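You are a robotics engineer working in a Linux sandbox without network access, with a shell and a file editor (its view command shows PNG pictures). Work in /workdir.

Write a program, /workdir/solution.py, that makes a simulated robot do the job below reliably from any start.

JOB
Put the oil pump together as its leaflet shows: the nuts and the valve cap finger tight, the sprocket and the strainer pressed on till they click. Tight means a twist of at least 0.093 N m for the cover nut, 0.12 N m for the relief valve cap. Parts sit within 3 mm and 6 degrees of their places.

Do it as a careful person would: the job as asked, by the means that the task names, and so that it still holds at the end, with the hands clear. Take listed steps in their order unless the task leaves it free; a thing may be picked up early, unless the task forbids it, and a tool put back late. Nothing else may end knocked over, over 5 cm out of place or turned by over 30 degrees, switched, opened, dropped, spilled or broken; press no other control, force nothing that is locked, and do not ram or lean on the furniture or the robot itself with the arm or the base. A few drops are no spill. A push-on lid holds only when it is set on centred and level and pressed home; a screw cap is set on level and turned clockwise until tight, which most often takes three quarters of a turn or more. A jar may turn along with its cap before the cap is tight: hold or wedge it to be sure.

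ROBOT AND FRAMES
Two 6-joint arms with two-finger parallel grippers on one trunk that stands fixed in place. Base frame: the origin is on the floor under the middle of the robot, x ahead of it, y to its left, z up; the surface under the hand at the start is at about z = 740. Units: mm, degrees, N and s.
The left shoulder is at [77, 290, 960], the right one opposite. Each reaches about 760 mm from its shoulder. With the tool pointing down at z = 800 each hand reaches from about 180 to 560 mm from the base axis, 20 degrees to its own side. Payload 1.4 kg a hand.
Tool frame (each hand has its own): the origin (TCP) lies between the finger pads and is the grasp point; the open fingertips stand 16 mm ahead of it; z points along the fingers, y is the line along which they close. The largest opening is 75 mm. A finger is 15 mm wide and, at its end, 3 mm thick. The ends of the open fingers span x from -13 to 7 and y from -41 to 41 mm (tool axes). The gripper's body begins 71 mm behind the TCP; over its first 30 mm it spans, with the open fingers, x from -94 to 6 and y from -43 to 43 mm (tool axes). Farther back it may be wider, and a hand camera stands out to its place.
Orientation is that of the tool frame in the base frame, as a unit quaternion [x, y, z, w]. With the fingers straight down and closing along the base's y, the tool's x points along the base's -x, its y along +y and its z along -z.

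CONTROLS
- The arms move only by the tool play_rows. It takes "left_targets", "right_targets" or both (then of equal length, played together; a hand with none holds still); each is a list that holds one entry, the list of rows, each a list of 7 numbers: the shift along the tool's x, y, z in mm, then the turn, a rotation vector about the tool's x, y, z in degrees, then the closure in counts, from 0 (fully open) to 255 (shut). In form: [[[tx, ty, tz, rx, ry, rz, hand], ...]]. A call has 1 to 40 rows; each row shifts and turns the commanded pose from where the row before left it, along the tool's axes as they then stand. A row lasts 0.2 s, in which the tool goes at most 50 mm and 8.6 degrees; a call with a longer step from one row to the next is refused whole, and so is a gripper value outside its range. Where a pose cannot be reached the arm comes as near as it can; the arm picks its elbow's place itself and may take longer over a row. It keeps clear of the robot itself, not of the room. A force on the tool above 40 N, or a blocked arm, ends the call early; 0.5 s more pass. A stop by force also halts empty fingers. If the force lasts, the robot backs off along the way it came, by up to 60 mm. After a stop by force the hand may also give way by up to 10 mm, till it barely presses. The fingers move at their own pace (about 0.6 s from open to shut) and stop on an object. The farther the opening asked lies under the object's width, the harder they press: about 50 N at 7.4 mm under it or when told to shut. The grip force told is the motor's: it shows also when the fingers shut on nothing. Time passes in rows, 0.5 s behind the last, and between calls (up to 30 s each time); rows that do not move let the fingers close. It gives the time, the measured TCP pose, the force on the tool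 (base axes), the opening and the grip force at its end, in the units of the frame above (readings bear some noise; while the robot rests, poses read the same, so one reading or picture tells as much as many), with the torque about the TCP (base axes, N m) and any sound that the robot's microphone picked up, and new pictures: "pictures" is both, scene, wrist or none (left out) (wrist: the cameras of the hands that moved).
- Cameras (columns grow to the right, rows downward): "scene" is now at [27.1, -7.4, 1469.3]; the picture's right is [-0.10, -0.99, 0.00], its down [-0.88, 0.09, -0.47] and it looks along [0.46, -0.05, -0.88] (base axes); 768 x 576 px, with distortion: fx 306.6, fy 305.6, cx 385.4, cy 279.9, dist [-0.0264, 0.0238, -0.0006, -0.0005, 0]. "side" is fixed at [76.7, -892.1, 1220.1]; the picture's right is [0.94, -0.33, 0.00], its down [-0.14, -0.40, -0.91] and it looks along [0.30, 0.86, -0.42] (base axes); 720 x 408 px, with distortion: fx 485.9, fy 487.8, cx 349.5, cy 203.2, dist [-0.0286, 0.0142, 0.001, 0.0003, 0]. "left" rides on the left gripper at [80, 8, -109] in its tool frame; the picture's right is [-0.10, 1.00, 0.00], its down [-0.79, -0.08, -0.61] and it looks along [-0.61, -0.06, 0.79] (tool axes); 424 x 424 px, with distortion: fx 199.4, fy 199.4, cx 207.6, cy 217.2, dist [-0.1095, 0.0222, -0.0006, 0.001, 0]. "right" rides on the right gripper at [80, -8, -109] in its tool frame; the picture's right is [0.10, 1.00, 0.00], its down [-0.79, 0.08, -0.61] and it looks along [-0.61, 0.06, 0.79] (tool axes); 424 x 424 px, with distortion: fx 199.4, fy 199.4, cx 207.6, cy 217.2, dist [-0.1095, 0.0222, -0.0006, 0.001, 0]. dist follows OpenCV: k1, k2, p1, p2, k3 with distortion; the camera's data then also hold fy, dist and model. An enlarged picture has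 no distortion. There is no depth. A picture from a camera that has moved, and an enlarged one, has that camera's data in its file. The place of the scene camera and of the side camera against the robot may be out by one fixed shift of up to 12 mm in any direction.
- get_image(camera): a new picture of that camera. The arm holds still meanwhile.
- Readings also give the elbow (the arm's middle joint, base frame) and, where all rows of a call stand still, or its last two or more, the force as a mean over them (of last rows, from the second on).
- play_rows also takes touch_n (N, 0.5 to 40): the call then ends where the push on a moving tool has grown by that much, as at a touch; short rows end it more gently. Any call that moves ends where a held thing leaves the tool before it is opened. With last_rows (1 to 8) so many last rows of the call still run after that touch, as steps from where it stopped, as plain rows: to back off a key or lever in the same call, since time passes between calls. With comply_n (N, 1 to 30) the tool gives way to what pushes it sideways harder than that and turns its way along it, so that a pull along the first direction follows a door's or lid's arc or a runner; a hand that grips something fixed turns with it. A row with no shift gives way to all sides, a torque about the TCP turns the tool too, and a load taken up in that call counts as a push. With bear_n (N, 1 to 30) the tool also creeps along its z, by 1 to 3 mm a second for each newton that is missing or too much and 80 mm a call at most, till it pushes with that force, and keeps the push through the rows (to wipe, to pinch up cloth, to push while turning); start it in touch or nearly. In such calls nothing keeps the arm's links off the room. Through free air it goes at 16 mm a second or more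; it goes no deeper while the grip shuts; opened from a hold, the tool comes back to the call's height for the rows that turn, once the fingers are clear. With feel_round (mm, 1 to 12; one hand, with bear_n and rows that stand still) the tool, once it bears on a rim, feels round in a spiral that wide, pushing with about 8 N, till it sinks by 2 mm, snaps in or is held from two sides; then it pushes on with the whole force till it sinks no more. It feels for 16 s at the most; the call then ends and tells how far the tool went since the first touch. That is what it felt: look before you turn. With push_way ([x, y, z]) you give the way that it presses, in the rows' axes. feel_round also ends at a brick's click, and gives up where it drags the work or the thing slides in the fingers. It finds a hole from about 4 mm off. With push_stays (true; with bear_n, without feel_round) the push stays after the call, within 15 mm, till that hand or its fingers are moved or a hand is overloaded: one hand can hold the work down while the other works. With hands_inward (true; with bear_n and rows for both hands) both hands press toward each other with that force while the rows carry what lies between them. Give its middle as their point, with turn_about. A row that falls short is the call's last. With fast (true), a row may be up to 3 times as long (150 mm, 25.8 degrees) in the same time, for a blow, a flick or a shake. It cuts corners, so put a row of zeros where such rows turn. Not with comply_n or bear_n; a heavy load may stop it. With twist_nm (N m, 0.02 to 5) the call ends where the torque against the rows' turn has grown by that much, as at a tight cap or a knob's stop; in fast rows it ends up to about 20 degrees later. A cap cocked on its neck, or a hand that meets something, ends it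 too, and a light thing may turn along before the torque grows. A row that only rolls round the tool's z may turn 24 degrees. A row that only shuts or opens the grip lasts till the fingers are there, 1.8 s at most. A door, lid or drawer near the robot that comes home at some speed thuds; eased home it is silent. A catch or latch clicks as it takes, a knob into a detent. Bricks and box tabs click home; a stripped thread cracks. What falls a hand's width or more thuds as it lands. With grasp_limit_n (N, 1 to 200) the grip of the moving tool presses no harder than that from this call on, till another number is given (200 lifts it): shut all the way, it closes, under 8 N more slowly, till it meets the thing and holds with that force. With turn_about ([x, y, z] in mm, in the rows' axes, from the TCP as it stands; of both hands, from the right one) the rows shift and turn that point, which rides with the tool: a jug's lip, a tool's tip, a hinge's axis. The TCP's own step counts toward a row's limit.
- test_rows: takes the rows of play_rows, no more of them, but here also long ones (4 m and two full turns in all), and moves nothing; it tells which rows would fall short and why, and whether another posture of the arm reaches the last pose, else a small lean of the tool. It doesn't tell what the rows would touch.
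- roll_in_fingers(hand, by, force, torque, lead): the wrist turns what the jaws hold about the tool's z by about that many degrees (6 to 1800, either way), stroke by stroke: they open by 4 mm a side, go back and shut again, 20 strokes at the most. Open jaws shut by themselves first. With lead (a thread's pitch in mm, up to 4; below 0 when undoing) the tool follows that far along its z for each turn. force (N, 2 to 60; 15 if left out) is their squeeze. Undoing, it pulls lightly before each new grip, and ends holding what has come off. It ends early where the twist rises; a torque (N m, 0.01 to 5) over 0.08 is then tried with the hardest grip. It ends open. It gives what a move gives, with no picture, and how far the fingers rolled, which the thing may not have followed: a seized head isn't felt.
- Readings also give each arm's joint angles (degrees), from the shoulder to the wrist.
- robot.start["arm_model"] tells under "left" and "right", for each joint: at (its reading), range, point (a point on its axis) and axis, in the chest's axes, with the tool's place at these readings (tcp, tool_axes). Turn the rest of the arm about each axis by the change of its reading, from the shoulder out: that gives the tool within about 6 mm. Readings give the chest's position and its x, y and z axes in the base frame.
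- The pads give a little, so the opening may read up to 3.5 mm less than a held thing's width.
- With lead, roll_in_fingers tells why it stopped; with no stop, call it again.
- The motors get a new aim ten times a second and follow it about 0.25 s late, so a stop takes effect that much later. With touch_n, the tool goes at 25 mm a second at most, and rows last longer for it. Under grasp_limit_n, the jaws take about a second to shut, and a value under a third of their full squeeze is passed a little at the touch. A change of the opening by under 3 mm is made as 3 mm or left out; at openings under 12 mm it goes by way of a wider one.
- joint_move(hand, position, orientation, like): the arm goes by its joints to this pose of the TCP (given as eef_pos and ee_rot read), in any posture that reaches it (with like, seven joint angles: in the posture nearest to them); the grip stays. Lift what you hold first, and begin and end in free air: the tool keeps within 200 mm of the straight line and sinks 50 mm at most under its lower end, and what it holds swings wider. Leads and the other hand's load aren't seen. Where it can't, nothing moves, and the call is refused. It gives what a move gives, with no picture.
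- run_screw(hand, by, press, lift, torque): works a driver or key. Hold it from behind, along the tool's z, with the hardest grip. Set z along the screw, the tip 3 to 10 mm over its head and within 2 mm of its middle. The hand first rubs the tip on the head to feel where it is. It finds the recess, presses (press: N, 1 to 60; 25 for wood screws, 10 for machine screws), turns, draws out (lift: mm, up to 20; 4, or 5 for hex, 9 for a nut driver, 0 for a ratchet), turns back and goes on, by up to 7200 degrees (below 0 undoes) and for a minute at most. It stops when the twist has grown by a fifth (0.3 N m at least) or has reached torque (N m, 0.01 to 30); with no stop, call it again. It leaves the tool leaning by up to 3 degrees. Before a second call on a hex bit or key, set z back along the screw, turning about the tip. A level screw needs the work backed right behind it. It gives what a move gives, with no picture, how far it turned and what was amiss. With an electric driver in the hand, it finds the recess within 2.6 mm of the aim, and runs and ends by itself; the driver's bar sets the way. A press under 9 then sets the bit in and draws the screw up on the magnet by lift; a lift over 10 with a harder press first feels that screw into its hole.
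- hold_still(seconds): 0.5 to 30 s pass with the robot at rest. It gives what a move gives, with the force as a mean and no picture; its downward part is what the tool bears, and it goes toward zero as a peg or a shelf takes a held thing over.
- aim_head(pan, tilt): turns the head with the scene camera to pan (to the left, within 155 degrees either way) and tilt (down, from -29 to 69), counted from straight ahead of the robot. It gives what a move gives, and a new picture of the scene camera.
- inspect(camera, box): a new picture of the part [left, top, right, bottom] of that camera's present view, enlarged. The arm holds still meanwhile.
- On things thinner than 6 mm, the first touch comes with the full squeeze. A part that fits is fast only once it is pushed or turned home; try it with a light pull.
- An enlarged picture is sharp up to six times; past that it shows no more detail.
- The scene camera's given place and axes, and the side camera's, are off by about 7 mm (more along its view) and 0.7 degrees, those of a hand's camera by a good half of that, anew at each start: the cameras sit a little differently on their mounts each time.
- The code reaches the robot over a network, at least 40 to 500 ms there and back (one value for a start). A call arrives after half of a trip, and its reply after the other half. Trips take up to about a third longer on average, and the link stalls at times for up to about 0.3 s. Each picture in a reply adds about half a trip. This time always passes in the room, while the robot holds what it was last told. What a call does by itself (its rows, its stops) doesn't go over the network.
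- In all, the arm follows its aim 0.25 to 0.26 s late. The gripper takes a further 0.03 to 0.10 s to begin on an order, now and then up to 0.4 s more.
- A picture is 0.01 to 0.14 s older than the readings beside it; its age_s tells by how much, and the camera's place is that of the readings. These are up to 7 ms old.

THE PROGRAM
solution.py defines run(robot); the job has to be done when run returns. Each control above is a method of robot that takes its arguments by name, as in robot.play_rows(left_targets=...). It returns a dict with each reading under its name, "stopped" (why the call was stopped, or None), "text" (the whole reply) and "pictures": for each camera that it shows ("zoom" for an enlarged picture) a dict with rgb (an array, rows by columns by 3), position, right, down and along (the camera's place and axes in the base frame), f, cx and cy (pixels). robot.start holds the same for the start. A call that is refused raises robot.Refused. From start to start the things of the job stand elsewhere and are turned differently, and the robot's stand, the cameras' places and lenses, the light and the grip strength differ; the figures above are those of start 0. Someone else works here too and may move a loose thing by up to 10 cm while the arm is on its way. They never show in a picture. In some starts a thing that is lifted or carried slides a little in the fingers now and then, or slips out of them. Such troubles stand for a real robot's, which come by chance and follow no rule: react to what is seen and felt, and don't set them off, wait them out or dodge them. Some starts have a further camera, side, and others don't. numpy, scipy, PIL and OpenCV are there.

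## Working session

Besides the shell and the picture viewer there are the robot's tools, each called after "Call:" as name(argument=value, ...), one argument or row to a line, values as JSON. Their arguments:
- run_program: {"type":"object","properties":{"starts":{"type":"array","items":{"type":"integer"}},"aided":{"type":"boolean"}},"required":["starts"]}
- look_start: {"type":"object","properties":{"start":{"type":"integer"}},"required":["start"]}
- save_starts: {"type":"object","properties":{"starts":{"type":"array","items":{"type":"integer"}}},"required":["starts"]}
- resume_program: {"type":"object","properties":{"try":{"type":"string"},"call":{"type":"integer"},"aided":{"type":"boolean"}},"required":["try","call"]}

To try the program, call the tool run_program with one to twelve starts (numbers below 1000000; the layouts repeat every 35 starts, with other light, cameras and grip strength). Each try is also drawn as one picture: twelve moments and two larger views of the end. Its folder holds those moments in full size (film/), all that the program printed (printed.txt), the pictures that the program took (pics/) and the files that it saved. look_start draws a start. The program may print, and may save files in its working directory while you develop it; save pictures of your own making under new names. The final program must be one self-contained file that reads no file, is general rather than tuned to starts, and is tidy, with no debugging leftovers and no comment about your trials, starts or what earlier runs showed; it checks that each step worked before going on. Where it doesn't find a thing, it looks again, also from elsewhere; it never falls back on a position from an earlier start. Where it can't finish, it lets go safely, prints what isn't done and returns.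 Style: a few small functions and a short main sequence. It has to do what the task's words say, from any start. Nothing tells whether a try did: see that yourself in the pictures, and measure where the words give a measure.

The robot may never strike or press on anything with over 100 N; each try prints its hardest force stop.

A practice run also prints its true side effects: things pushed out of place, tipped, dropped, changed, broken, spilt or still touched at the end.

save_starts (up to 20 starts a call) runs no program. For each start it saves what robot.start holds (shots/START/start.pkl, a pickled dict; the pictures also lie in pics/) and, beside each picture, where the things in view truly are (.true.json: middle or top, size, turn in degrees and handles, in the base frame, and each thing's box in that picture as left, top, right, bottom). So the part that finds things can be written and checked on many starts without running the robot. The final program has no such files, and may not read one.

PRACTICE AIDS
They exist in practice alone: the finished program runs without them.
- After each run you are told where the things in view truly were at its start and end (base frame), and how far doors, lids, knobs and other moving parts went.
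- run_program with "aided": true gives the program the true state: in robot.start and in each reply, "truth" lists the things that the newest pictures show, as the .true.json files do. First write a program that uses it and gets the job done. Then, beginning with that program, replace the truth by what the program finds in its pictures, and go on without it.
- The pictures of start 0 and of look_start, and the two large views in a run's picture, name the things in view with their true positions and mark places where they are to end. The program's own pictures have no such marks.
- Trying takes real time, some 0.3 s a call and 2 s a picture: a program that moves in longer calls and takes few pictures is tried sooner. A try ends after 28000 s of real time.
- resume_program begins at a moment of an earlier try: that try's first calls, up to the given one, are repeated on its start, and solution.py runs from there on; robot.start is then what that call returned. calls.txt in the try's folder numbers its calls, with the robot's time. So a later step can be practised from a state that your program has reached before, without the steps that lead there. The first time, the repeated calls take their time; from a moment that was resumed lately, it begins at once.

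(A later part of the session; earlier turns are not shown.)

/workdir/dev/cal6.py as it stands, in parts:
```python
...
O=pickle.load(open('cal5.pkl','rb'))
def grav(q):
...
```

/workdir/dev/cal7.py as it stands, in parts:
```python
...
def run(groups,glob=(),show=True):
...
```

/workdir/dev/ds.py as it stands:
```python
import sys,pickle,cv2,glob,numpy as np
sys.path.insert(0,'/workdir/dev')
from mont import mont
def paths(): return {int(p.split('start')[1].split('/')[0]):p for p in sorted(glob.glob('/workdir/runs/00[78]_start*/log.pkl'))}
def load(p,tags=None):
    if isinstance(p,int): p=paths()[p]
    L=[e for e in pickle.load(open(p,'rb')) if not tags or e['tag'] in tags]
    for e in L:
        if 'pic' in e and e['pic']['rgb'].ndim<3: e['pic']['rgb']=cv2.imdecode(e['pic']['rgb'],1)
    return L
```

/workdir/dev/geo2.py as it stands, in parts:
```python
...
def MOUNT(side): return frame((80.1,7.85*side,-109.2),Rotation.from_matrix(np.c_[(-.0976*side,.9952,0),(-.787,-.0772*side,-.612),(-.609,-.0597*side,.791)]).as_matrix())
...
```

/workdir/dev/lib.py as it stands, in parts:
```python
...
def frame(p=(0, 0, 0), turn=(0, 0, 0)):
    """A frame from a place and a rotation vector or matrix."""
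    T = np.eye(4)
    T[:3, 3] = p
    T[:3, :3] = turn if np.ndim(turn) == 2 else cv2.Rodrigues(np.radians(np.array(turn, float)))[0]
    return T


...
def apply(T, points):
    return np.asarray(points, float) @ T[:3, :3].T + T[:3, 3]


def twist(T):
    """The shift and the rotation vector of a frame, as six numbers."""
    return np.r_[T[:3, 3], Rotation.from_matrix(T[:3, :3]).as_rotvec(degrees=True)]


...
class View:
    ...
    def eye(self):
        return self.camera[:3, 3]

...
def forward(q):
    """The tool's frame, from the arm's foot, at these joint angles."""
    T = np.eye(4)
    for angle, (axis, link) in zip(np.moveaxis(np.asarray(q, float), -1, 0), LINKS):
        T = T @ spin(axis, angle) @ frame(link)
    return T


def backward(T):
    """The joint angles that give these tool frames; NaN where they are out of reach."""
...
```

```bash
cd /workdir/dev; export OPENBLAS_NUM_THREADS=1; cat > t.py <<'E'
from cal7 import *
# outliers first
def post(groups,sig,nt,nr):
    out=[]
    for a in A:
        n=len(a['r'])//6;w=1/np.tile([nt]*3+[nr]*3,n)
        J=np.hstack([a['J'][g]*x for g,x in zip(groups,sig)]);z=-np.linalg.solve(J.T*w*w@J+np.eye(J.shape[1]),J.T@(w*w*a['r']))
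        out.append((z*np.concatenate([[x]*a['J'][g].shape[1] for g,x in zip(groups,sig)]),(a['r']+J@z).reshape(-1,6)))
    return out
P=post(['off','mt','mr','base','b'],[2,3.5,.3,6,.3],1,.25)
np.set_printoptions(linewidth=200,suppress=True)
for a,(z,r) in zip(A,P): print(a['s'],a['h'][0],np.round(z[:6],1),np.round(z[6:9],1),np.round(z[12:15],1),np.round(norm(r[:,:3],axis=1),1))
E
python3 t.py
```

```text
2 l [ 0.9  1.4 -2.2  5.3  0.3  0.8] [-1.6  1.9  4.9] [ 6.9 -1.7 -1.6] [1.8 1.  2.2 2.4 4.7 1.8 2. ]
2 r [ 0.1  0.2  0.7  0.1  1.2 -2.4] [ 6.8 -3.4 -3.1] [0.9 1.9 3.4] [1.1 0.9 0.6 0.9 1.5 0.6 1.2]
26 l [ 0.6  2.3 -2.1  3.8 -0.1  0.2] [-1.4 -0.1  1.8] [8.3 6.3 0.3] [0.9 2.3 3.4 2.6 4.1 5.1 8.3]
26 r [ 0.3 -0.4  1.9 -1.5  1.  -0.1] [-3.4  1.8  5.7] [4.6 0.9 3.7] [1.2 1.2 1.3 1.8 1.1 1.8 1.2]
0 l [ 0.3  0.5 -0.7  3.4 -1.2  2.7] [-1.9 -1.4  1.5] [ 7.7 -3.5 -2.3] [1.  3.  2.5 1.9 1.5 1.4 1.4]
0 r [ 0.1  0.2  0.4 -2.4  1.5 -1.2] [ 2.4 -0.3 -0.1] [-10.    3.2   5.4] [0.7 0.1 1.7 0.9 1.2 1.4 2. ]
1 l [ 0.6  1.1 -0.5  2.7 -0.1 -0.8] [ 4.1 -0.5 -2.1] [ 4.3 -0.   3.8] [2.7 2.3 6.5 2.3 3.9 3.  2.1]
1 r [-0.3 -0.4  1.7  0.9  0.6  0.1] [ 3.   0.6 -1.5] [8.  1.8 1.3] [0.5 1.4 0.8 0.7 1.4 1.5 1.8]
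10 l [ 0.1  0.2 -0.3 -0.3 -0.4 -0. ] [ 3.9  3.1 -8.5] [-3.9  0.7 -1.4] [1.2 1.9 0.7 2.  0.2 1.5 0.8]
10 r [-0.8  0.1  1.  -0.8 -1.7  4.9] [ 8.7 -5.4 -0.4] [ 0.1 -3.9  2.4] [0.7 1.2 1.1 1.5 1.7 1.3 1.3]
11 l [ 0.3  0.1  0.6 -1.4  0.4 -2. ] [ 2.2 -0.2 -4.1] [-4.1  2.5  2.4] [1.3 1.3 1.  1.6 1.4 0.8 1.6]
11 r [-0.5  0.2  0.6  1.8  1.2 -2.1] [-1.8 -3.2  0.8] [5.4 6.5 1. ] [1.3 2.1 1.3 1.2 0.7 1.9 1.5]
12 l [ 0.  -0.1  0.9  2.1 -3.5 -0.6] [ 0.4 -4.2 -2.7] [ 7.9 -7.6  1.8] [1.1 0.8 1.4 1.1 0.8 1.2 0.9]
12 r [ 1.  -0.1  1.2 -2.2  2.4 -2.7] [-1.5  2.2 -3.2] [-1.1  1.5  3.6] [2.3 0.7 1.6 1.3 1.2 0.7 1.1]
13 l [-0.3 -0.2  1.4 -0.1 -3.7 -1.1] [ 5.2 -2.9 -4.7] [ 5.1 -6.   2.5] [1.1 0.4 1.4 0.4 1.9 0.6 0.7]
13 r [0.2 0.5 1.3 0.  1.7 1.3] [-7.6  3.7  2.4] [ 6.4 -0.7  3.9] [1.5 1.3 1.7 1.1 0.8 1.2 1.1]
16 l [-0.2  0.8 -1.6 -4.7  0.3  2.3] [-0.1 -2.6  3.9] [-28.    6.5  -1.7] [2.6 2.1 2.2 2.7 4.8]
16 r [-1.   0.1  0.9 -0.4 -1.7  2.8] [-0.8  2.5  0.3] [ 1.  -1.3  3.2] [0.6 1.  1.6 1.6 1.6 0.8 0.7]
28 l [ 0.2 -0.9  1.3 -2.9 -0.6 -2.7] [-1.3  0.2 -1.3] [-9.2 -0.6 -3.1] [0.9 1.8 3.  1.4 3.8 1.5 1.7]
28 r [-0.8  0.   0.2 -0.1 -1.2  0.8] [ 3.4  2.7 -1.6] [-1.1  1.  -0.4] [0.4 0.7 0.6 0.9 0.6 1.3 0.7]
31 l [ 1.3  0.8  0.1 -3.9  2.4 -0.9] [ 4.5 -2.2 -1.4] [-16.7   4.3   4.2] [1.1 0.4 1.2 1.1 1.9 1.8 0.9]
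31 r [-0.3 -0.3  2.   1.4  1.  -0.9] [ 0.3  0.3 -2.6] [16.6  3.8  3.9] [2.5 1.2 1.5 1.1 1.8 0.4 1.7]
6 l [ 1.   0.   1.1 -1.8  1.1 -0.6] [-0.7 -2.1 -1.1] [-3.2 -2.6  3.2] [0.7 0.7 1.1 1.9 1.4 1.6 0.5]
6 r [ 0.   0.4 -0.2 -2.2  0.2 -3.2] [3.7 1.3 2.2] [-9.5  0.   2.1] [1.  1.5 1.2 0.4 1.5 0.1 0.8]
8 l [ 0.4  0.1  1.1 -0.8  0.3  1.9] [-5.5 -1.1  0.9] [ 2.  -1.   2.3] [0.7 0.8 1.3 1.3 1.2 1.7 0.4]
8 r [-0.3  0.2  0.8 -1.7  0.4 -6.4] [ 8.1 -0.7 -3.8] [-3.3  7.1  5.7] [1.6 0.4 1.8 1.6 2.1 0.5 1. ]
9 l [-0.2 -0.   1.   1.  -2.8  4.7] [-6.9 -0.8  6.5] [ 5.6 -7.  -0.3] [1.4 0.5 1.7 0.7 2.  0.3 1.8]
9 r [-0.1  0.1  1.   0.9  1.4  2.1] [-3.9  0.6 -1.1] [7.4 2.  1.3] [1.4 0.9 2.1 0.8 0.9 1.1 0.9]
```

```bash
cd /workdir/dev; export OPENBLAS_NUM_THREADS=1; cat > cal8.py <<'E'
from cal6 import *
import cal7
from cal7 import run
np.set_printoptions(linewidth=200,suppress=True)
def chain(o,x,side):
    ex=x['flex']*o['g']+x['play']*o['d']
    q=o['q']+x['off']+ex
    T=forward(q+x['offr']+x['flexr']*o['g']);T[:3,3]=forward(q+x['offp'])[:3,3]
    T=frame((60,300*side,960))@frame(x['base'])@T@frame((0,0,0),x['toolr']);T[:3,:3]=frame((0,0,0),x['baser'])[:3,:3]@T[:3,:3]
    X=o['X'].copy();c=apply(X,(0,0,45));X[2,3]+=c[2]*x['foc'][0]/100
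    return T@frame(x['mt'],x['mr'])@MOUNT(side)@X
G=dict(off=6,offr=6,offp=6,mt=3,mr=3,flex=6,flexr=6,play=6,base=3,baser=3,toolr=3,foc=1)
A=[]
for s,D in O.items():
    for i,h in enumerate(('left','right')):
        obs=[o for o in D['obs'] if o['hand']==h and o['sc']>.48];x0={k:np.zeros(n) for k,n in G.items()}
        for o in obs: o['g']=grav(o['q']);o['d']=np.tanh((o['cmd']-o['q'])/.2)
        def res(x,b=np.zeros(3)): return np.ravel([twist(frame((0,0,-45))@inv(D['B']@frame((*b[:2],0),(0,0,b[2])))@chain(o,x,1-2*i)@frame((0,0,45))) for o in obs])
        f=least_squares(lambda z:np.r_[res({**x0,'offr':z[:6],'offp':z[6:12],'mt':z[12:]})*np.tile([1,1,1,4,4,4],len(obs)),z/3],np.zeros(15),max_nfev=6)
        x0['offr'],x0['offp'],x0['mt']=f.x[:6],f.x[6:12],f.x[12:]
        r=res(x0);J={}
        for k,n in G.items(): J[k]=np.stack([(res({**x0,k:x0[k]+.01*e})-r)/.01 for e in np.eye(n)],1)
        J['b']=np.stack([(res(x0,.01*e)-r)/.01 for e in np.eye(3)],1)
        A.append(dict(s=s,h=h,r=r-sum(J[k]@x0[k] for k in ('offr','offp','mt')),J=J,obs=obs))
pickle.dump(A,open('cal8.pkl','wb'));cal7.A=A
run(['off','mt','mr']);run(['offr','offp','mt','mr']);run(['off','offr','mt','mr']);run(['off','toolr','mt','mr']);run(['off','offr','offp','toolr','baser','base','mt','mr','flex','flexr','play','foc'])
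E
time python3 cal8.py
```

```text
986.6 {'nt': 2.49, 'nr': 0.27, 'off': 2.06, 'mt': 3.61, 'mr': 0.27} ()
825.5 {'nt': 1.78, 'nr': 0.25, 'offr': 1.63, 'offp': 0.87, 'mt': 4.26, 'mr': 0.25} ()
801.6 {'nt': 1.73, 'nr': 0.26, 'off': 1.02, 'offr': 1.05, 'mt': 4.19, 'mr': 0.26} ()
986.6 {'nt': 2.49, 'nr': 0.27, 'off': 2.06, 'toolr': 0.19, 'mt': 3.61, 'mr': 0.19} ()
666.8 {'nt': 1.26, 'nr': 0.2, 'off': 1.46, 'offr': 0.22, 'offp': 0.09, 'toolr': 0.19, 'baser': 0.52, 'base': 5.3, 'mt': 3.08, 'mr': 0.19, 'flex': 0.03, 'flexr': 0.04, 'play': 0.0, 'foc': 0.68} ()
real	0m14.508s
user	0m14.423s
sys	0m0.052s
```

```bash
cd /workdir/dev; export OPENBLAS_NUM_THREADS=1; cat > t.py <<'E'
import cal7
from cal7 import *
A=cal7.A
def post(groups,sig,nt,nr):
    out=[]
    for a in A:
        n=len(a['r'])//6;w=1/np.tile([nt]*3+[nr]*3,n)
        J=np.hstack([a['J'][g]*x for g,x in zip(groups,sig)]);z=-np.linalg.solve(J.T*w*w@J+np.eye(J.shape[1]),J.T@(w*w*a['r']))
        out.append((z*np.concatenate([[x]*a['J'][g].shape[1] for g,x in zip(groups,sig)]),(a['r']+J@z).reshape(-1,6)))
    return out
np.set_printoptions(linewidth=200,suppress=True)
b=['off','mt','mr','base']
for g in ['baserot','flex','play','gain','link','linkrot','foc']: run(b+[g])
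run(b+['baserot','foc'],['flex'])
run(b+['baserot','foc'],['base','baserot','mt','mr'])
run(['off','mt','mr',('base',0),('base',1),('base',2),('baserot',0),('baserot',1),('baserot',2)])
P=post(['off','mt','mr','base','baserot','b'],[2,3.5,.3,6,.5,.3],1,.2)
for a,(z,r) in zip(A,P):
    dep=[ (o['X'][:3,:3]@x[:3])[2] for o,x in zip(a['obs'],r)]
    print(a['s'],a['h'][0],np.round(z[:6],1),np.round(z[12:18],1),np.round(norm(r[:,:3],axis=1),1),np.round(dep,1))
E
python3 t.py
```

```text
649.7 {'nt': 1.17, 'nr': 0.21, 'off': 1.57, 'mt': 3.41, 'mr': 0.27, 'base': 5.89, 'baserot': 0.56} ()
745.9 {'nt': 1.38, 'nr': 0.25, 'off': 1.58, 'mt': 3.4, 'mr': 0.27, 'base': 6.07, 'flex': 0.03} ()
733.5 {'nt': 1.32, 'nr': 0.24, 'off': 1.57, 'mt': 3.39, 'mr': 0.28, 'base': 6.0, 'play': 0.09} ()
744.2 {'nt': 1.36, 'nr': 0.24, 'off': 1.54, 'mt': 3.37, 'mr': 0.27, 'base': 5.97, 'gain': 0.14} ()
733.9 {'nt': 1.22, 'nr': 0.26, 'off': 1.58, 'mt': 2.93, 'mr': 0.27, 'base': 5.49, 'link': 1.5} ()
746.3 {'nt': 1.37, 'nr': 0.25, 'off': 1.58, 'mt': 3.4, 'mr': 0.25, 'base': 6.11, 'linkrot': 0.1} ()
747.5 {'nt': 1.39, 'nr': 0.26, 'off': 1.58, 'mt': 2.95, 'mr': 0.27, 'base': 6.15, 'foc': 0.8} ()
632.1 {'nt': 1.16, 'nr': 0.21, 'off': 1.56, 'mt': 3.06, 'mr': 0.27, 'base': 5.92, 'baserot': 0.56, 'foc': 0.65} [array([-0.  ,  0.04, -0.02,  0.41,  0.12, -0.18]), array([3.16, 0.01, 0.05, 0.08, 0.12, 1.03])]
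628.2 {'nt': 1.17, 'nr': 0.22, 'off': 1.56, 'mt': 2.97, 'mr': 0.26, 'base': 5.76, 'baserot': 0.35, 'foc': 0.69} [array([ 1.28,  0.61,  0.11,  0.05, -0.61,  0.05,  0.68, -0.41, -1.17,  0.08, -0.07, -0.16]), array([1.09, 1.11, 1.17, 0.08, 0.08, 0.31, 0.59, 0.61, 0.67, 0.05, 0.05, 0.3 ])]
620.2 {'nt': 1.16, 'nr': 0.21, 'off': 1.57, 'mt': 3.45, 'mr': 0.26, 'base0': 9.96, 'base1': 3.08, 'base2': 0.44, 'baserot0': 0.39, 'baserot1': 0.7, 'baserot2': 0.07} ()
2 l [ 0.6  1.3 -2.2  5.4  0.6  0.5] [ 7.8 -0.2 -2.   0.4 -0.2  0. ] [2.  0.6 2.5 2.2 4.7 1.1 2.5] [ 0.7  0.6 -0.4 -0.4 -1.4 -0.6  1.1]
2 r [ 0.3 -0.3  0.8  0.1  0.9 -2.1] [ 2.2  0.6  3.5 -0.6  0.   0. ] [1.3 0.7 0.4 0.7 0.9 0.4 1.2] [ 0.9 -0.5  0.1 -0.1 -0.6 -0.2  0.9]
26 l [ 0.6  1.4 -1.9  3.9 -0.4  0.6] [8.2 5.5 2.  0.5 0.9 0. ] [1.3 2.5 3.1 2.7 4.6 5.2 7.7] [ 0.2  0.4 -1.4  0.9 -0.2 -0.  -0.2]
26 r [ 0.2  0.5  1.4 -1.   1.  -0.1] [ 3.1  1.2 -0.5 -0.  -1.   0. ] [0.9 1.2 0.9 1.4 0.7 1.1 0.7] [ 0.1 -0.2  0.  -0.5 -0.5  0.1  0.5]
0 l [-0.1  0.8 -0.6  3.3 -0.8  2. ] [ 9.4 -1.  -3.   0.4 -0.8 -0. ] [1.7 2.4 1.  1.5 1.3 0.5 1.5] [-1.   1.3 -0.7  1.2 -1.1 -0.3  0.4]
0 r [ 0.3  0.5  0.5 -2.5  1.1 -0.7] [-8.4  2.1  4.8 -0.3 -0.7  0. ] [0.6 0.3 0.9 0.9 0.6 0.6 0.9] [ 0.4  0.3  0.2  0.5 -0.5 -0.3 -0.4]
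1 l [ 0.4  0.8 -0.4  2.7 -0.  -0.9] [4.9 0.5 4.6 0.3 0.2 0. ] [2.8 2.2 6.8 2.3 3.7 3.  2.1] [ 0.2  1.6 -5.1  0.5  0.3  1.9  0.9]
1 r [ 0.  -0.3  1.8  0.9  0.1  0.6] [ 9.4  0.1  1.8 -0.5 -0.4  0. ] [0.1 0.7 0.6 0.7 0.7 0.6 0.6] [ 0.   0.1  0.4  0.6 -0.6 -0.5  0.4]
10 l [-0.1 -0.2 -0.2 -0.3 -0.1 -0.5] [-2.7  2.  -0.7  0.7 -0.1 -0. ] [0.9 0.8 0.6 2.  0.1 0.6 0.9] [-0.2 -0.2  0.2  0.6  0.   0.1  0.2]
10 r [-0.6  0.1  1.  -0.8 -2.   5.3] [ 0.9 -5.4  2.4 -0.4 -0.2 -0. ] [0.5 0.6 0.9 1.3 1.4 1.4 1. ] [ 0.1  0.5 -0.6  1.1  1.  -0.7 -0.9]
11 l [-0.   0.3  0.4 -1.3  0.8 -2.5] [-2.8  4.6  1.   0.5 -0.5 -0. ] [0.8 0.7 0.8 1.3 0.6 1.  1.3] [ 0.2 -0.3  0.8 -0.9  0.   0.1  0.5]
11 r [-0.3  0.4  0.6  1.9  1.1 -1.9] [ 6.   5.6  0.7 -0.1 -0.3 -0. ] [1.2 2.1 0.7 1.2 0.7 1.8 1.4] [ 0.1 -1.   0.2  0.2  0.6 -1.5  1.2]
12 l [-0.1  0.   1.   2.1 -3.1 -0.9] [ 9.3 -6.6  1.5  0.3 -0.5 -0. ] [0.9 0.7 0.8 0.9 0.2 1.1 1.1] [ 0.4 -0.1 -0.1 -0.4 -0.1 -0.4  0.9]
12 r [ 1.1  0.2  1.1 -2.   2.1 -2.4] [-0.4  0.3  2.3 -0.3 -0.6  0.1] [1.9 0.3 1.1 0.9 0.8 1.1 0.9] [ 1.8 -0.  -0.7  0.  -0.1 -0.4 -0.4]
13 l [-0.4  0.1  1.3  0.  -3.6 -1.2] [ 5.  -5.7  1.3 -0.1 -0.4 -0. ] [1.1 0.5 1.1 0.2 1.9 0.6 0.8] [ 0.4  0.4  0.7 -0.1 -1.4 -0.1  0.6]
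13 r [0.5 0.8 1.3 0.1 1.2 1.9] [ 8.5 -1.7  2.2 -0.1 -0.8  0. ] [0.6 0.6 0.6 1.2 0.4 0.9 0.4] [-0.5 -0.4 -0.6  0.8 -0.   0.2  0. ]
16 l [-0.3  0.4 -1.3 -4.6  0.9  1.6] [-25.7   6.9  -3.6   0.6  -0.7  -0. ] [2.2 1.8 2.1 2.6 4.3] [ 0.9  0.9  0.3  0.1 -2.5]
16 r [-0.7  0.4  0.7 -0.3 -1.9  3.1] [ 1.1 -2.8  1.9 -0.3 -0.4 -0. ] [0.6 0.7 0.5 1.5 1.  0.5 0.6] [-0.3 -0.5 -0.1  1.3 -0.7  0.5 -0.3]
28 l [-0.3 -0.7  1.2 -2.9 -0.1 -3.5] [-7.   2.1 -3.2  0.7 -0.8 -0. ] [1.7 1.4 2.  0.9 2.9 1.2 1.2] [-1.4  0.4  0.3  0.8  0.3 -0.9  0.6]
28 r [-0.8 -0.1  0.2 -0.1 -1.3  0.9] [-1.1  0.6  0.4 -0.2  0.1 -0. ] [0.3 0.7 0.8 0.9 0.7 1.2 0.7] [ 0.2 -0.2  0.3 -0.9 -0.1  1.  -0.2]
31 l [ 0.9  0.8 -0.  -3.7  3.  -1.5] [-14.4   5.    2.    0.3  -0.9   0.1] [0.6 0.3 0.6 0.3 1.3 0.5 0.7] [-0.  -0.2  0.4  0.2  0.3  0.  -0.3]
31 r [ 0.   0.4  1.5  1.9  0.8 -0.5] [15.7  2.6 -0.8 -0.1 -1.1  0. ] [1.2 0.2 1.3 0.9 1.1 1.4 1. ] [ 1.   0.1 -0.7  0.2 -0.1 -0.1 -0.2]
6 l [ 0.8 -0.   1.  -1.7  1.3 -0.9] [-2.9 -1.5  2.6  0.4 -0.1  0. ] [1.  0.6 0.9 1.7 1.  1.4 0.4] [-0.6  0.  -0.8  1.2 -0.8  0.8  0.3]
6 r [ 0.2  0.1 -0.1 -2.2 -0.1 -2.7] [-8.  -1.1  1.5 -0.6 -0.3  0. ] [0.3 1.2 0.9 0.6 0.6 0.3 0.9] [-0.2  1.1 -0.2  0.3 -0.5 -0.2 -0.2]
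8 l [ 0.1  0.5  0.9 -0.6  0.6  1.5] [ 2.5  0.5  0.5  0.1 -0.6  0. ] [0.7 0.5 0.8 0.7 0.7 1.1 0.3] [-0.2  0.5 -0.6  0.6  0.1 -0.8  0.2]
8 r [-0.1  0.4  0.7 -1.5 -0.1 -6. ] [-1.6  5.9  2.7 -0.4 -0.8 -0. ] [1.4 0.8 0.9 1.2 0.8 0.5 0.5] [ 1.1 -0.3  0.3 -0.3 -0.6  0.2  0.3]
9 l [-0.5  0.2  0.9  1.1 -2.4  4.1] [ 7.  -5.3 -1.7  0.3 -0.7 -0. ] [1.  0.4 0.6 0.6 0.7 0.2 0.5] [ 0.6 -0.1  0.1 -0.6 -0.4 -0.  -0.4]
9 r [0.1 0.5 0.9 1.  1.2 2.4] [ 8.1  1.1 -1.  -0.1 -0.7  0. ] [0.7 0.9 0.9 0.5 0.8 0.6 0.4] [-0.1  0.3 -0.3  0.  -0.2  0.1  0.1]
```

```bash
cd /workdir/dev; export OPENBLAS_NUM_THREADS=1; cat > t.py <<'E'
from cal6 import *
np.set_printoptions(linewidth=200,suppress=True)
for s,h in [(26,'left'),(1,'left'),(2,'left'),(16,'left'),(31,'left'),(31,'right')]:
    side=1 if h=='left' else -1;D=O[s];print(s,h,D['B'][:2,3])
    obs=[o for o in D['obs'] if o['hand']==h and o['sc']>.48]
    for o in obs:
        C=D['B']@inv(o['X']);Tt=C@inv(MOUNT(side));F=frame((60,300*side,960));Tr=F@forward(o['q'])
        print('  q',np.round(o['q']),'tcp',np.round(Tr[:3,3]),'dp',np.round(Tt[:3,3]-Tr[:3,3],1),'dr',np.round(twist(Tt@inv(Tr))[3:],1),'dq',np.round(backward(inv(F)@Tt)-o['q'],1),round(o['sc'],2))
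E
python3 t.py
```

```text
26 left [ 348. -318.]
  q [-66.  52.  56.  39.  -2. -11.] tcp [ 289. -224.  880.] dp [ 12.6  16.8 -16.5] dr [ 3.4  2.7 -0.7] dq [ 2.4  2.5 -2.3  4.   2.4  2.2] 0.62
  q [-71.  39.  70.  41. -12.   8.] tcp [ 264. -176.  918.] dp [ 14.4  16.3 -14.2] dr [ 4.1  2.5 -0.5] dq [ 2.7  2.1 -1.7  3.8  2.3  2.4] 0.56
  q [-70.  62.  38.  50. -11.  15.] tcp [ 296. -236.  878.] dp [ 13.3  15.3 -13.9] dr [ 4.1  2.4 -0.7] dq [ 2.2  4.6 -7.1  6.9  2.1  2.2] 0.57
  q [-63.  22. 102.  15.   1.  17.] tcp [ 282. -123.  902.] dp [ 10.2  13.5 -15.2] dr [ 3.6  2.5 -0.7] dq [ 2.5  2.4 -1.9  4.   2.4  2.2] 0.6
  q [-48.  45.  70.  35.  33.  24.] tcp [ 360. -143.  881.] dp [  8.1  12.5 -10.8] dr [ 2.7  2.8 -0.3] dq [ 1.8  3.7 -5.3  6.6  1.1  2.1] 0.58
  q [-60.  49.  62.  35.  10.  45.] tcp [ 347. -202.  879.] dp [ 10.8  13.7 -14. ] dr [ 3.5  2.4 -0.4] dq [ 1.9  3.5 -4.8  6.   1.4  1.9] 0.6
  q [-49.  64.  32.  60.  31.  56.] tcp [ 396. -176.  884.] dp [  2.5  18.6 -20.3] dr [4.6 3.8 0. ] dq [1.4 nan nan nan 0.3 1.6] 0.49
1 left [484. -22.]
  q [ -63.   48.   60.   70.  -38. -102.] tcp [ 340. -102.  889.] dp [ 2.3  6.9 -4.3] dr [2.4 1.8 1.1] dq [ 0.8  2.6 -4.   4.6  0.5 -0.4] 0.65
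  q [ -23.   29.   89.   43.   23. -101.] tcp [450.  18. 934.] dp [-0.8  3.8 -0.6] dr [1.2 2.9 1.1] dq [ 0.3  1.2 -2.6  4.2 -0.2 -0.8] 0.71
  q [-21.  61.  39.  79.  27. -91.] tcp [491.   8. 906.] dp [-3.3  5.1 -4.9] dr [2.  4.4 1.3] dq [ 0.3  5.3 -9.3  8.3 -0.3 -1.1] 0.74
  q [-40. -11. 137.  14.  -6.  15.] tcp [322. 114. 910.] dp [-4.6 13.1 -8.2] dr [1.7 2.8 1. ] dq [1.7 0.3 0.2 2.7 0.8 0.2] 0.62
  q [-14.  37.  79.  55.  36.  50.] tcp [465. 128. 889.] dp [-4.8 10.   0.7] dr [1.1 3.5 1. ] dq [ 1.1  1.5 -2.7  4.9 -0.3  0.1] 0.66
  q [-40.  55.  45.  71.  -1.  64.] tcp [476.   7. 885.] dp [-0.1 15.   0.4] dr [2.5 2.4 1.5] dq [ 1.2  2.6 -5.1  5.9 -0.5 -0.3] 0.75
  q [-50.  32.  98.  28. -20. 105.] tcp [444.  -3. 882.] dp [ 3.8 15.1 -3.3] dr [2.5 1.7 1.4] dq [ 1.4  0.7 -1.2  3.5 -0.4  0.2] 0.77
2 left [552.  43.]
  q [ -32.   57.   42.   72.  -12. -110.] tcp [519.   6. 883.] dp [-3.  15.7 -9.9] dr [2.1 4.1 0.1] dq [ 1.5  3.9 -6.   6.4  0.6  1.3] 0.71
  q [-18.  45.  65.  54.  15. -80.] tcp [515.  60. 898.] dp [-2.2  8.9 -9.7] dr [ 1.2  4.3 -0.1] dq [ 1.   3.9 -5.3  6.2  0.4  1.1] 0.73
  q [-33.  32.  90.  33. -12. -61.] tcp [465.  34. 876.] dp [  2.4  14.8 -11.7] dr [ 2.4  3.7 -0. ] dq [ 1.8  2.9 -3.2  4.4  0.6  1.7] 0.67
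  q [-24.  -6. 137.   7.   3.  19.] tcp [376. 166. 898.] dp [  4.8   5.4 -12. ] dr [ 1.9  3.9 -0.5] dq [ 1.4  4.5 -3.4  3.3  1.   1.6] 0.65
  q [-26.  58.  43.  68.   6.  46.] tcp [529.  88. 874.] dp [ -2.4  11.  -12. ] dr [2.5 4.8 0.1] dq [  0.9   8.7 -14.3  11.1  -0.    0.8] 0.74
  q [-3. 30. 93. 38. 37. 80.] tcp [511. 208. 880.] dp [ 1.   0.2 -7.1] dr [0.3 3.8 0.2] dq [-0.   3.5 -4.8  5.  -0.2 -0.2] 0.62
  q [-41.  42.  79.  41. -24. 111.] tcp [516.  41. 882.] dp [  5.3   7.3 -12.8] dr [3.1 3.4 0.1] dq [ 1.1  4.  -5.2  5.4  0.1  1.1] 0.72
16 left [ 514. -159.]
  q [ -33.   57.   48.   51.   25. -105.] tcp [ 493. -110.  909.] dp [-15.  -10.9   7.7] dr [-2.8 -5.9 -1.6] dq [ -1.9  -7.7  14.6 -13.3  -1.    0.2] 0.71
  q [-57.  64.  33.  62. -27. -82.] tcp [ 408. -175.  879.] dp [-16.8 -17.6   2.7] dr [-3.7 -3.3 -1.9] dq [ -2.6  -7.   14.6 -12.4  -1.   -0.3] 0.67
  q [-50.  55.  50.  49. -10.   8.] tcp [ 443. -103.  875.] dp [-13.9 -17.3   4.2] dr [-3.6 -4.2 -1.9] dq [ -2.6  -5.8  11.4 -11.1  -1.2  -0.1] 0.66
  q [-39.  35.  86.  24.  12.  24.] tcp [449. -39. 879.] dp [-10.7 -15.1   9.4] dr [-3.  -5.6 -1.5] dq [-2.6 -4.3  7.6 -9.5 -1.7 -0. ] 0.57
  q [-55.  52.  57.  47. -19. 109.] tcp [ 470. -119.  901.] dp [-17.5 -12.7   1.5] dr [-2.9 -3.1 -1.8] dq [-2.4 -4.2  9.5 -9.3 -1.1 -0.2] 0.71
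31 left [ 298. -135.]
  q [ -48.   22.  109.   26.   19. -108.] tcp [285. -94. 895.] dp [-6.3 -6.8 13.9] dr [-3.7 -0.   1.4] dq [-0.9 -2.7  2.9 -4.1  1.2 -3.4] 0.7
  q [-57.  50.  55.  70.   4. -66.] tcp [ 278. -126.  887.] dp [ -9.4 -10.3   2.8] dr [-4.   0.2  2.5] dq [-0.8 -3.8  6.9 -6.6  2.  -3.6] 0.73
  q [-59.  11. 118.  20.   3.   8.] tcp [254. -33. 881.] dp [-13.7  -3.2   2.9] dr [-4.1  0.4  0.8] dq [-1.3 -3.3  4.6 -4.9  0.9 -3.1] 0.68
  q [-49.  36.  81.  51.  24.  34.] tcp [315. -57. 877.] dp [-8.3 -0.9  2.5] dr [-3.5 -0.2  1.9] dq [-0.1 -4.2  7.  -6.6  1.6 -2.7] 0.73
  q [-45. -16. 142.  17.  16.  42.] tcp [258.  72. 909.] dp [-12.5  -0.7   6.6] dr [-4.1 -0.5  0.2] dq [-0.9 -5.3  3.9 -2.6  1.2 -2.5] 0.65
  q [-75.  28.  99.  35. -20. 102.] tcp [ 274. -110.  891.] dp [-6.6 -2.4  0.1] dr [-3.8  1.5  1.8] dq [-0.5 -1.4  2.  -3.   1.5 -3.1] 0.67
  q [-66.  49.  53.  75.  -6. 108.] tcp [ 313. -132.  904.] dp [-4.7 -4.8 -1.7] dr [-3.3  0.7  2.4] dq [-0.2 -2.1  4.  -4.5  1.8 -2.8] 0.64
31 right [ 298. -135.]
  q [ -21.    1.  121.   72.  -33. -106.] tcp [ 282. -325.  913.] dp [0.2 3.6 1.1] dr [0.8 2.2 0.6] dq [ 0.9  2.  -1.8  2.  -0.   0.3] 0.7
  q [  64.  -14.  149.   31.   26. -100.] tcp [ 261. -143.  890.] dp [  9.3 -11.5  -1.8] dr [-4.2  0.2  0.6] dq [-3.   1.2 -0.3  0.8  0.9 -4.4] 0.69
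  q [ 27.   3. 122.  52. -11. -81.] tcp [ 311. -182.  887.] dp [ 1.7 -7.7 -0.8] dr [-2.2  2.2  0.6] dq [-1.   2.4 -2.4  3.3  0.9 -1.7] 0.75
  q [ 45.  36.  85.  79.   6. -64.] tcp [ 324. -118.  884.] dp [ 8.9 -8.1  6.2] dr [-2.7  1.1  0.7] dq [-1.2  2.1 -3.6  4.   1.8 -1.4] 0.66
  q [  5.  21. 114.  59. -27.  81.] tcp [ 322. -164.  879.] dp [1.5 0.  2. ] dr [-1.   2.5  1.1] dq [ 0.4  2.3 -3.6  4.1  0.9 -0.4] 0.69
  q [ 47.  22.  99.  72.  14. 101.] tcp [274. -70. 889.] dp [ 6.1 -8.8  2. ] dr [-3.7  1.   0.7] dq [-0.8  2.5 -3.3  3.9  2.1 -1. ] 0.69
  q [  7. -28. 154.  33. -24. 109.] tcp [ 262. -168.  909.] dp [ 0.8 -1.  -7.7] dr [-1.6  2.9  0.4] dq [ 0.4  3.8 -1.6  1.1  1.1 -0.4] 0.69
```

```bash
cd /workdir/dev; export OPENBLAS_NUM_THREADS=1; cat > t.py <<'E'
from geo2 import *
np.set_printoptions(linewidth=200,suppress=True)
for s in (16,31,2,26,0):
    S=pickle.load(open(f'../shots/{s}/start.pkl','rb'))
    for h,side in(('left',1),('right',-1)):
        q=backward(inv(frame((60,300*side,960)))@frame(S[h+'_eef_pos'],Rotation.from_quat(S[h+'_ee_rot']).as_matrix()))
        print(s,h,S[h+'_eef_pos'],np.round(q,1),S[h+'_joint angles'],S[h+'_elbow'])
L=pickle.load(open('../runs/005_start0/log.pkl','rb'));print(type(L),L[3].keys() if isinstance(L,list) else L.keys())
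E
python3 t.py
```

```text
16 left [297.7, 149.4, 1012.9] [-28.3  11.1  84.9  84.3  -0.2 -28.1] [28.3, 11.1, 0.0, 84.9, 84.3, 90.3, 28.1] [121.8, 266.1, 1219.0]
16 right [255.2, -473.3, 998.0] [-35.5   4.7  95.7  79.1   0.7 -35.4] [-35.5, 4.7, 0.0, 95.6, 79.2, 90.7, -35.4] [93.7, -324.0, 1222.9]
31 left [263.4, 69.3, 972.2] [-42.9  14.5  90.   75.5   0.3 -42.5] [42.9, 14.5, 0.0, 90.0, 75.4, 89.7, 42.6] [122.9, 240.8, 1215.9]
31 right [296.0, -155.5, 971.8] [27.1  9.1 96.6 74.1 -0.3 27.3] [27.1, 9.2, 0.0, 96.5, 74.1, 89.7, 27.2] [114.9, -271.9, 1220.9]
2 left [287.2, 174.3, 1022.1] [-25.    5.8  88.8  84.6  -0.1 -24.8] [24.9, 5.7, 0.0, 88.9, 84.6, 90.1, 24.8] [102.0, 280.0, 1222.9]
2 right [290.0, -420.3, 967.9] [-23.3   5.7 101.4  72.6   0.7 -23.1] [-23.3, 5.7, 0.0, 101.4, 72.6, 90.7, -23.2] [102.0, -317.9, 1222.9]
26 left [268.9, -52.6, 973.7] [-54.3  38.1  55.   86.1   0.1 -54.1] [54.3, 38.1, 0.0, 55.0, 86.1, 89.9, 54.1] [166.9, 151.0, 1167.9]
26 right [325.7, -340.2, 971.7] [-7.2  8.7 97.1 74.2  0.2 -7.6] [-7.2, 8.7, 0.0, 97.0, 74.2, 90.2, -7.6] [119.9, -308.1, 1221.0]
0 left [313.0, 120.9, 1000.2] [-31.3  16.4  81.   82.2  -0.3 -31.3] [31.2, 16.5, 0.0, 80.9, 82.3, 90.3, 31.2] [140.9, 251.0, 1213.0]
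0 right [302.4, -139.9, 1010.8] [29.1 13.  83.1 84.2 -0.2 29. ] [29.1, 13.0, 0.0, 83.0, 84.3, 89.8, 29.0] [128.9, -261.1, 1217.1]Traceback (most recent call last):
  File "/workdir/dev/t.py", line 8, in <module>
    L=pickle.load(open('../runs/005_start0/log.pkl','rb'));print(type(L),L[3].keys() if isinstance(L,list) else L.keys())
                                                                         ^^^^^^^^^
AttributeError: 'tuple' object has no attribute 'keys'
```

```bash
cd /workdir/dev; export OPENBLAS_NUM_THREADS=1; cat > cal9.py <<'E'
from cal6 import *
np.set_printoptions(linewidth=200,suppress=True)
def mA(q,x): return frame(x[:3])@forward(q+x[3:9])
def mB(q,x): return forward(np.nan_to_num(backward(frame(x[:3])@forward(q)))+x[3:9])
def mC(q,x):
    T=forward(q+x[3:9]);p0=forward(q)[:3,3];T[:3,3]=p0+(T[:3,3]-p0)*(1+x[9]/10)+x[:3];return T
def mD(q,x):
    T=forward(q+x[3:9]);p0=forward(q)[:3,3];J=np.stack([(forward(q+1e-3*e)[:3,3]-p0)*1e3 for e in np.eye(6)],1);T[:3,3]=p0+J@x[3:9]+x[:3];return T
def mE(q,x): return frame(x[:3],(x[9]/6,x[10]/6,0))@forward(q+x[3:9])
def mF(q,x):
    T=forward(q+x[3:9]);T[:3,3]=forward(q+x[3:9]+np.r_[x[9:14]/2,0])[:3,3]+x[:3];return T
def fit(s,h,m,show=False):
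    side=1 if h=='left' else -1;D=O[s];obs=[o for o in D['obs'] if o['hand']==h and o['sc']>.48];F=frame((60,300*side,960))
    def res(z):
        B=D['B']@frame((*z[6:8],0),(0,0,z[8]))
        return np.r_[np.ravel([twist(frame((0,0,-45))@inv(B)@F@m(o['q'],z[9:])@frame(z[:3],z[3:6])@MOUNT(side)@o['X']@frame((0,0,45)))/[.7,.7,.7,.2,.2,.2] for o in obs]),z/np.r_[[3.5]*3,[.3]*3,[.3]*3,[10]*3,[2.5]*6,[3]*5]]
    f=least_squares(res,np.zeros(23),max_nfev=15)
    if show: print(s,h[0],m.__name__,round(2*f.cost),np.round(f.x[9:],1),np.round(norm(f.fun[:6*len(obs)].reshape(-1,6)[:,:3],axis=1)*.7,1))
    return 2*f.cost
if __name__=='__main__':
  for s,h in [(26,'left'),(1,'left'),(2,'left'),(16,'left'),(28,'left'),(31,'right')]:
    for m in (mA,mB,mC,mE,mF): fit(s,h,m,True)
E
python3 cal9.py
```

```text
26 l mA 375 [ 9.5  7.5 -1.9  0.4  2.2 -2.3  4.1 -0.3  0.2  0.   0.   0.   0.   0. ] [1.1 2.3 3.4 2.8 4.2 5.1 7.7]
26 l mB 353 [18.   8.8  0.7 -0.3  2.3 -2.2  4.  -0.4  0.1  0.   0.   0.   0.   0. ] [1.4 2.5 3.2 3.1 4.1 4.9 7.2]
26 l mC 374 [11.3 12.1 -3.2  0.1  2.5 -2.9  4.4 -0.3  0.2 -2.3  0.   0.   0.   0. ] [1.3 2.1 3.4 2.9 4.3 4.9 7.8]
26 l mE 365 [ 8.6  6.4  0.6  0.6  1.4 -2.2  4.1 -0.5  0.7  2.3  5.3  0.   0.   0. ] [1.5 2.5 3.  2.9 4.7 5.2 7.3]
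26 l mF 354 [-0.  13.4 -7.5  0.2  2.  -0.7  2.8 -0.1  0.1  1.2 -1.3 -3.2 -0.7 -1.9] [1.6 2.3 2.7 2.7 5.6 4.  7.2]
1 l mA 245 [ 4.4  0.1  3.9  0.5  1.2 -0.5  2.7 -0.1 -0.7  0.   0.   0.   0.   0. ] [2.7 2.2 6.6 2.3 3.9 3.  2.1]
1 l mB 243 [ 5.4  1.3  3.5  0.4  1.2 -0.6  2.8 -0.2 -0.8  0.   0.   0.   0.   0. ] [2.7 2.2 6.5 2.3 3.9 3.1 2.2]
1 l mC 245 [ 4.5  1.8  3.4  0.4  1.1 -0.5  2.8 -0.1 -0.7 -1.   0.   0.   0.   0. ] [2.7 2.1 6.6 2.3 4.  3.1 2. ]
1 l mE 242 [ 4.8  0.5  4.7  0.5  0.8 -0.4  2.7 -0.1 -0.8  1.7  0.9  0.   0.   0. ] [2.7 2.1 6.8 2.3 3.7 3.  2.1]
1 l mF 235 [ 1.3 -0.5  2.   0.6  1.1  0.2  2.2 -0.  -0.7  0.4 -0.6 -1.2  0.2 -1. ] [2.3 2.6 5.8 2.2 4.5 2.6 2.3]
2 l mA 137 [ 6.8 -1.9 -2.8  0.9  1.4 -2.5  5.6  0.3  0.9  0.   0.   0.   0.   0. ] [1.8 0.9 2.3 2.3 4.7 1.7 1.9]
2 l mB 136 [ 7.1 -2.3 -1.6  0.9  1.4 -2.3  5.4  0.3  0.9  0.   0.   0.   0.   0. ] [1.9 0.9 2.3 2.3 4.6 1.7 1.9]
2 l mC 136 [ 7.1 -2.5 -2.5  0.9  1.4 -2.4  5.5  0.3  0.9  0.4  0.   0.   0.   0. ] [1.9 0.9 2.3 2.2 4.7 1.7 1.9]
2 l mE 132 [ 7.6 -0.5 -3.5  0.7  1.5 -2.5  5.7  0.5  0.6  1.5 -1.5  0.   0.   0. ] [2.  0.6 2.5 2.1 4.7 1.2 2.3]
2 l mF 122 [ 1.1 -2.  -5.8  0.6  1.3 -0.8  4.1  0.2  0.7  1.6 -1.2 -2.8  0.8  1.5] [1.6 1.  2.5 1.6 4.1 1.9 2. ]
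16 l mA 120 [-35.3   3.7   5.3   0.4   1.6  -1.9  -5.3   0.5   2.6   0.    0.    0.    0.    0. ] [2.3 1.7 2.6 2.1 4.3]
16 l mB 117 [-35.2   5.1   6.1   0.3   1.5  -1.5  -5.5   0.2   2.6   0.    0.    0.    0.    0. ] [2.3 1.7 2.5 2.  4.2]
16 l mC 120 [-35.3   3.7   5.3   0.4   1.6  -1.9  -5.3   0.5   2.6   0.    0.    0.    0.    0. ] [2.3 1.7 2.6 2.1 4.3]
16 l mE 108 [-31.    5.1   1.6   0.    1.1  -1.6  -5.    0.9   1.8   4.   -3.7   0.    0.    0. ] [2.  1.8 2.5 2.3 4. ]
16 l mF 92 [-19.4  14.3  13.1   0.2   0.4  -0.5  -5.5   0.1   2.2  -2.6   2.    1.3  -2.3   3.1] [1.9 2.3 2.6 1.9 3.1]
28 l mA 139 [-10.1  -1.7  -3.2   0.3  -0.9   1.3  -3.   -0.6  -2.6   0.    0.    0.    0.    0. ] [0.8 1.6 2.9 1.2 3.7 1.3 1.7]
28 l mB 141 [-9.2 -1.  -2.8  0.2 -0.9  1.3 -3.  -0.6 -2.6  0.   0.   0.   0.   0. ] [0.8 1.6 2.9 1.3 3.8 1.3 1.7]
28 l mC 130 [-5.8 -2.2 -0.4  0.2 -0.5  1.9 -4.  -0.7 -2.7 -4.8  0.   0.   0.   0. ] [1.1 1.7 2.7 1.4 3.6 1.  1.6]
28 l mE 82 [-7.6  1.4 -3.  -0.2 -0.7  1.3 -3.  -0.1 -3.5  4.5 -4.5  0.   0.   0. ] [1.6 1.4 2.  0.8 2.9 1.2 1.3]
28 l mF 109 [-6.8 -1.8 -0.7  0.1 -0.8  0.4 -2.2 -0.8 -2.8  0.5  0.7  1.5 -0.4  2.7] [1.7 1.2 2.4 0.9 3.3 0.6 1.9]
31 r mA 105 [16.6  4.5  4.5 -0.2 -0.3  2.3  1.2  1.  -0.8  0.   0.   0.   0.   0. ] [2.4 0.9 1.5 1.  1.7 0.4 1.6]
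31 r mB 125 [16.9  4.1  6.8 -0.1 -0.3  2.5  1.   1.  -0.8  0.   0.   0.   0.   0. ] [2.7 0.7 1.7 1.1 1.7 0.2 1.8]
31 r mC 105 [16.5  4.5  4.5 -0.2 -0.4  2.4  1.1  1.  -0.9 -0.4  0.   0.   0.   0. ] [2.5 0.8 1.5 1.  1.7 0.3 1.6]
31 r mE 39 [15.6  3.3 -0.8  0.1  0.4  1.7  1.8  0.8 -0.5 -0.1 -6.4  0.   0.   0. ] [1.2 0.2 1.4 0.7 1.1 1.3 0.9]
31 r mF 85 [18.8  4.9  3.7 -0.3  0.6  0.7  1.8  1.2 -0.9  0.4  1.1  1.1  2.  -0.9] [1.6 0.4 1.  0.7 1.1 1.2 1.2]
```

```bash
cd /workdir/dev; export OPENBLAS_NUM_THREADS=1; cat > t.py <<'E'
from geo2 import *
np.set_printoptions(linewidth=200,suppress=True)
for s in (26,1,16):
    L=load(s,['body'])
    for e in L[:9]:
        side=1 if e['hand']=='left' else -1
        C=frame((60,300*side,960))@forward(e['q'])@MOUNT(side)
        print(s,e['hand'],np.round(e['q']),np.round(e['cmd']-e['q'],1),np.round(np.array(e['pic']['position'])-C[:3,3],1),e['pic'].get('age_s'))
E
python3 t.py
```

```text
26 left [-66.  52.  56.  39.  -2. -11.] [ 0.5  0.1  1.  -1.3  0.4  0.1] [1.  0.8 0.7] 0.032
26 left [-71.  39.  70.  41. -12.   8.] [-0.1 -1.   1.2 -0.6 -0.   0.1] [0.6 1.1 0.7] 0.025
26 left [-70.  62.  38.  50. -11.  15.] [ 0.6 -1.   2.4 -1.5  0.5  0.4] [1.1 0.4 1.5] 0.018
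26 left [-63.  22. 102.  15.   1.  17.] [ 0.2 -1.2  1.4 -0.7  0.3  0.3] [0.9 1.  0.8] 0.034
26 left [-48.  45.  70.  35.  33.  24.] [0.3 0.1 0.1 0.2 0.3 0.4] [0.8 1.2 0.8] 0.026
26 left [-60.  49.  62.  35.  10.  45.] [-0.2  0.4 -0.3 -0.1  0.   0.3] [1.2 1.  0.9] 0.019
26 left [-49.  64.  32.  60.  31.  56.] [ 0.2  0.5 -0.1  0.   0.6  0.3] [0.9 1.4 1.1] 0.022
26 right [  30.    0.  136.   44.   30. -107.] [-0.3 -0.1  0.2 -0.6  0.4 -0.6] [-0.4 -0.  -0.3] 0.024
26 right [  -1.   15.  110.   62.   -2. -104.] [-0.1  0.6 -0.4 -0.1 -0.2  0.3] [-0.1 -0.3 -0.7] 0.016
1 left [ -63.   48.   60.   70.  -38. -102.] [-0.1  0.6 -0.5  0.2 -0.5 -0.3] [0.3 0.9 0.5] 0.022
1 left [ -23.   29.   89.   43.   23. -101.] [-0.1 -0.3 -0.1  0.2  0.1 -0.2] [-1.  -0.7  0.2] 0.035
1 left [-21.  61.  39.  79.  27. -91.] [ 0.1  1.5 -3.2  1.9 -0.1  0.3] [0.2 0.5 0.8] 0.041
1 left [-40. -11. 137.  14.  -6.  15.] [ 0.  -0.   0.2 -0.4  0.   0.5] [0.4 0.7 0.7] 0.039
1 left [-14.  37.  79.  55.  36.  50.] [ 0.2  0.5 -0.6  0.6  0.4  0.5] [0.3 1.  0.6] 0.038
1 left [-40.  55.  45.  71.  -1.  64.] [-0.   0.2  0.2 -0.1 -0.4  0.1] [0.2 0.9 0.9] 0.04
1 left [-50.  32.  98.  28. -20. 105.] [-0.1 -0.2  0.1 -0.4 -0.3  0.2] [-0.2  1.1  0.6] 0.034
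1 right [  41.   53.   51.   74.   11. -110.] [ 0.1  0.6 -0.6  0.5  0.3 -0.2] [-0.3 -0.2 -0.3] 0.016
1 right [ 27.  28.  96.  36. -14. -78.] [-0.2 -0.5  0.3 -0.1 -0.1  0.2] [-0.2 -0.8 -0.4] 0.041
16 left [ -33.   57.   48.   51.   25. -105.] [-0.1 -0.   0.6 -0.4  0.  -0.1] [-0.9  0.4  0.6] 0.025
16 left [-57.  64.  33.  62. -27. -82.] [-0.1  0.6 -0.8  0.5 -0.3  0.2] [-0.7  0.7  0.6] 0.018
16 left [-50.  55.  50.  49. -10.   8.] [ 0.1 -0.8  0.7 -0.4  0.2  0.4] [-0.9  1.1  0.5] 0.023
16 left [-43.   9. 120.  10.   1.  24.] [ 0.2 -0.4 -0.5  0.9  0.3  0.5] [-0.6  0.8  1. ] 0.027
16 left [-39.  35.  86.  24.  12.  24.] [ 0.3  0.9 -1.7  1.   0.5  0.4] [-0.5  0.9  0.8] 0.037
16 left [-28.  65.  34.  65.  35.  79.] [ 0.1 -0.9 -0.4 -0.7  0.3  0.2] [ 1.9 -1.5 10.8] 0.023
16 left [-55.  52.  57.  47. -19. 109.] [ 0.1 -0.2 -2.1  0.3  0.1  0.6] [-0.2  0.3  1.6] 0.026
16 right [  8.  52.  48.  81. -18. -98.] [-0.2  0.1  0.5 -0.1 -0.1 -0.3] [ 0.2 -0.5 -0.5] 0.022
16 right [ 35.  33.  90.  48.  27. -96.] [ 0.1  0.  -0.4  0.3  0.5  0.2] [-0.  -0.6 -0.6] 0.044
```

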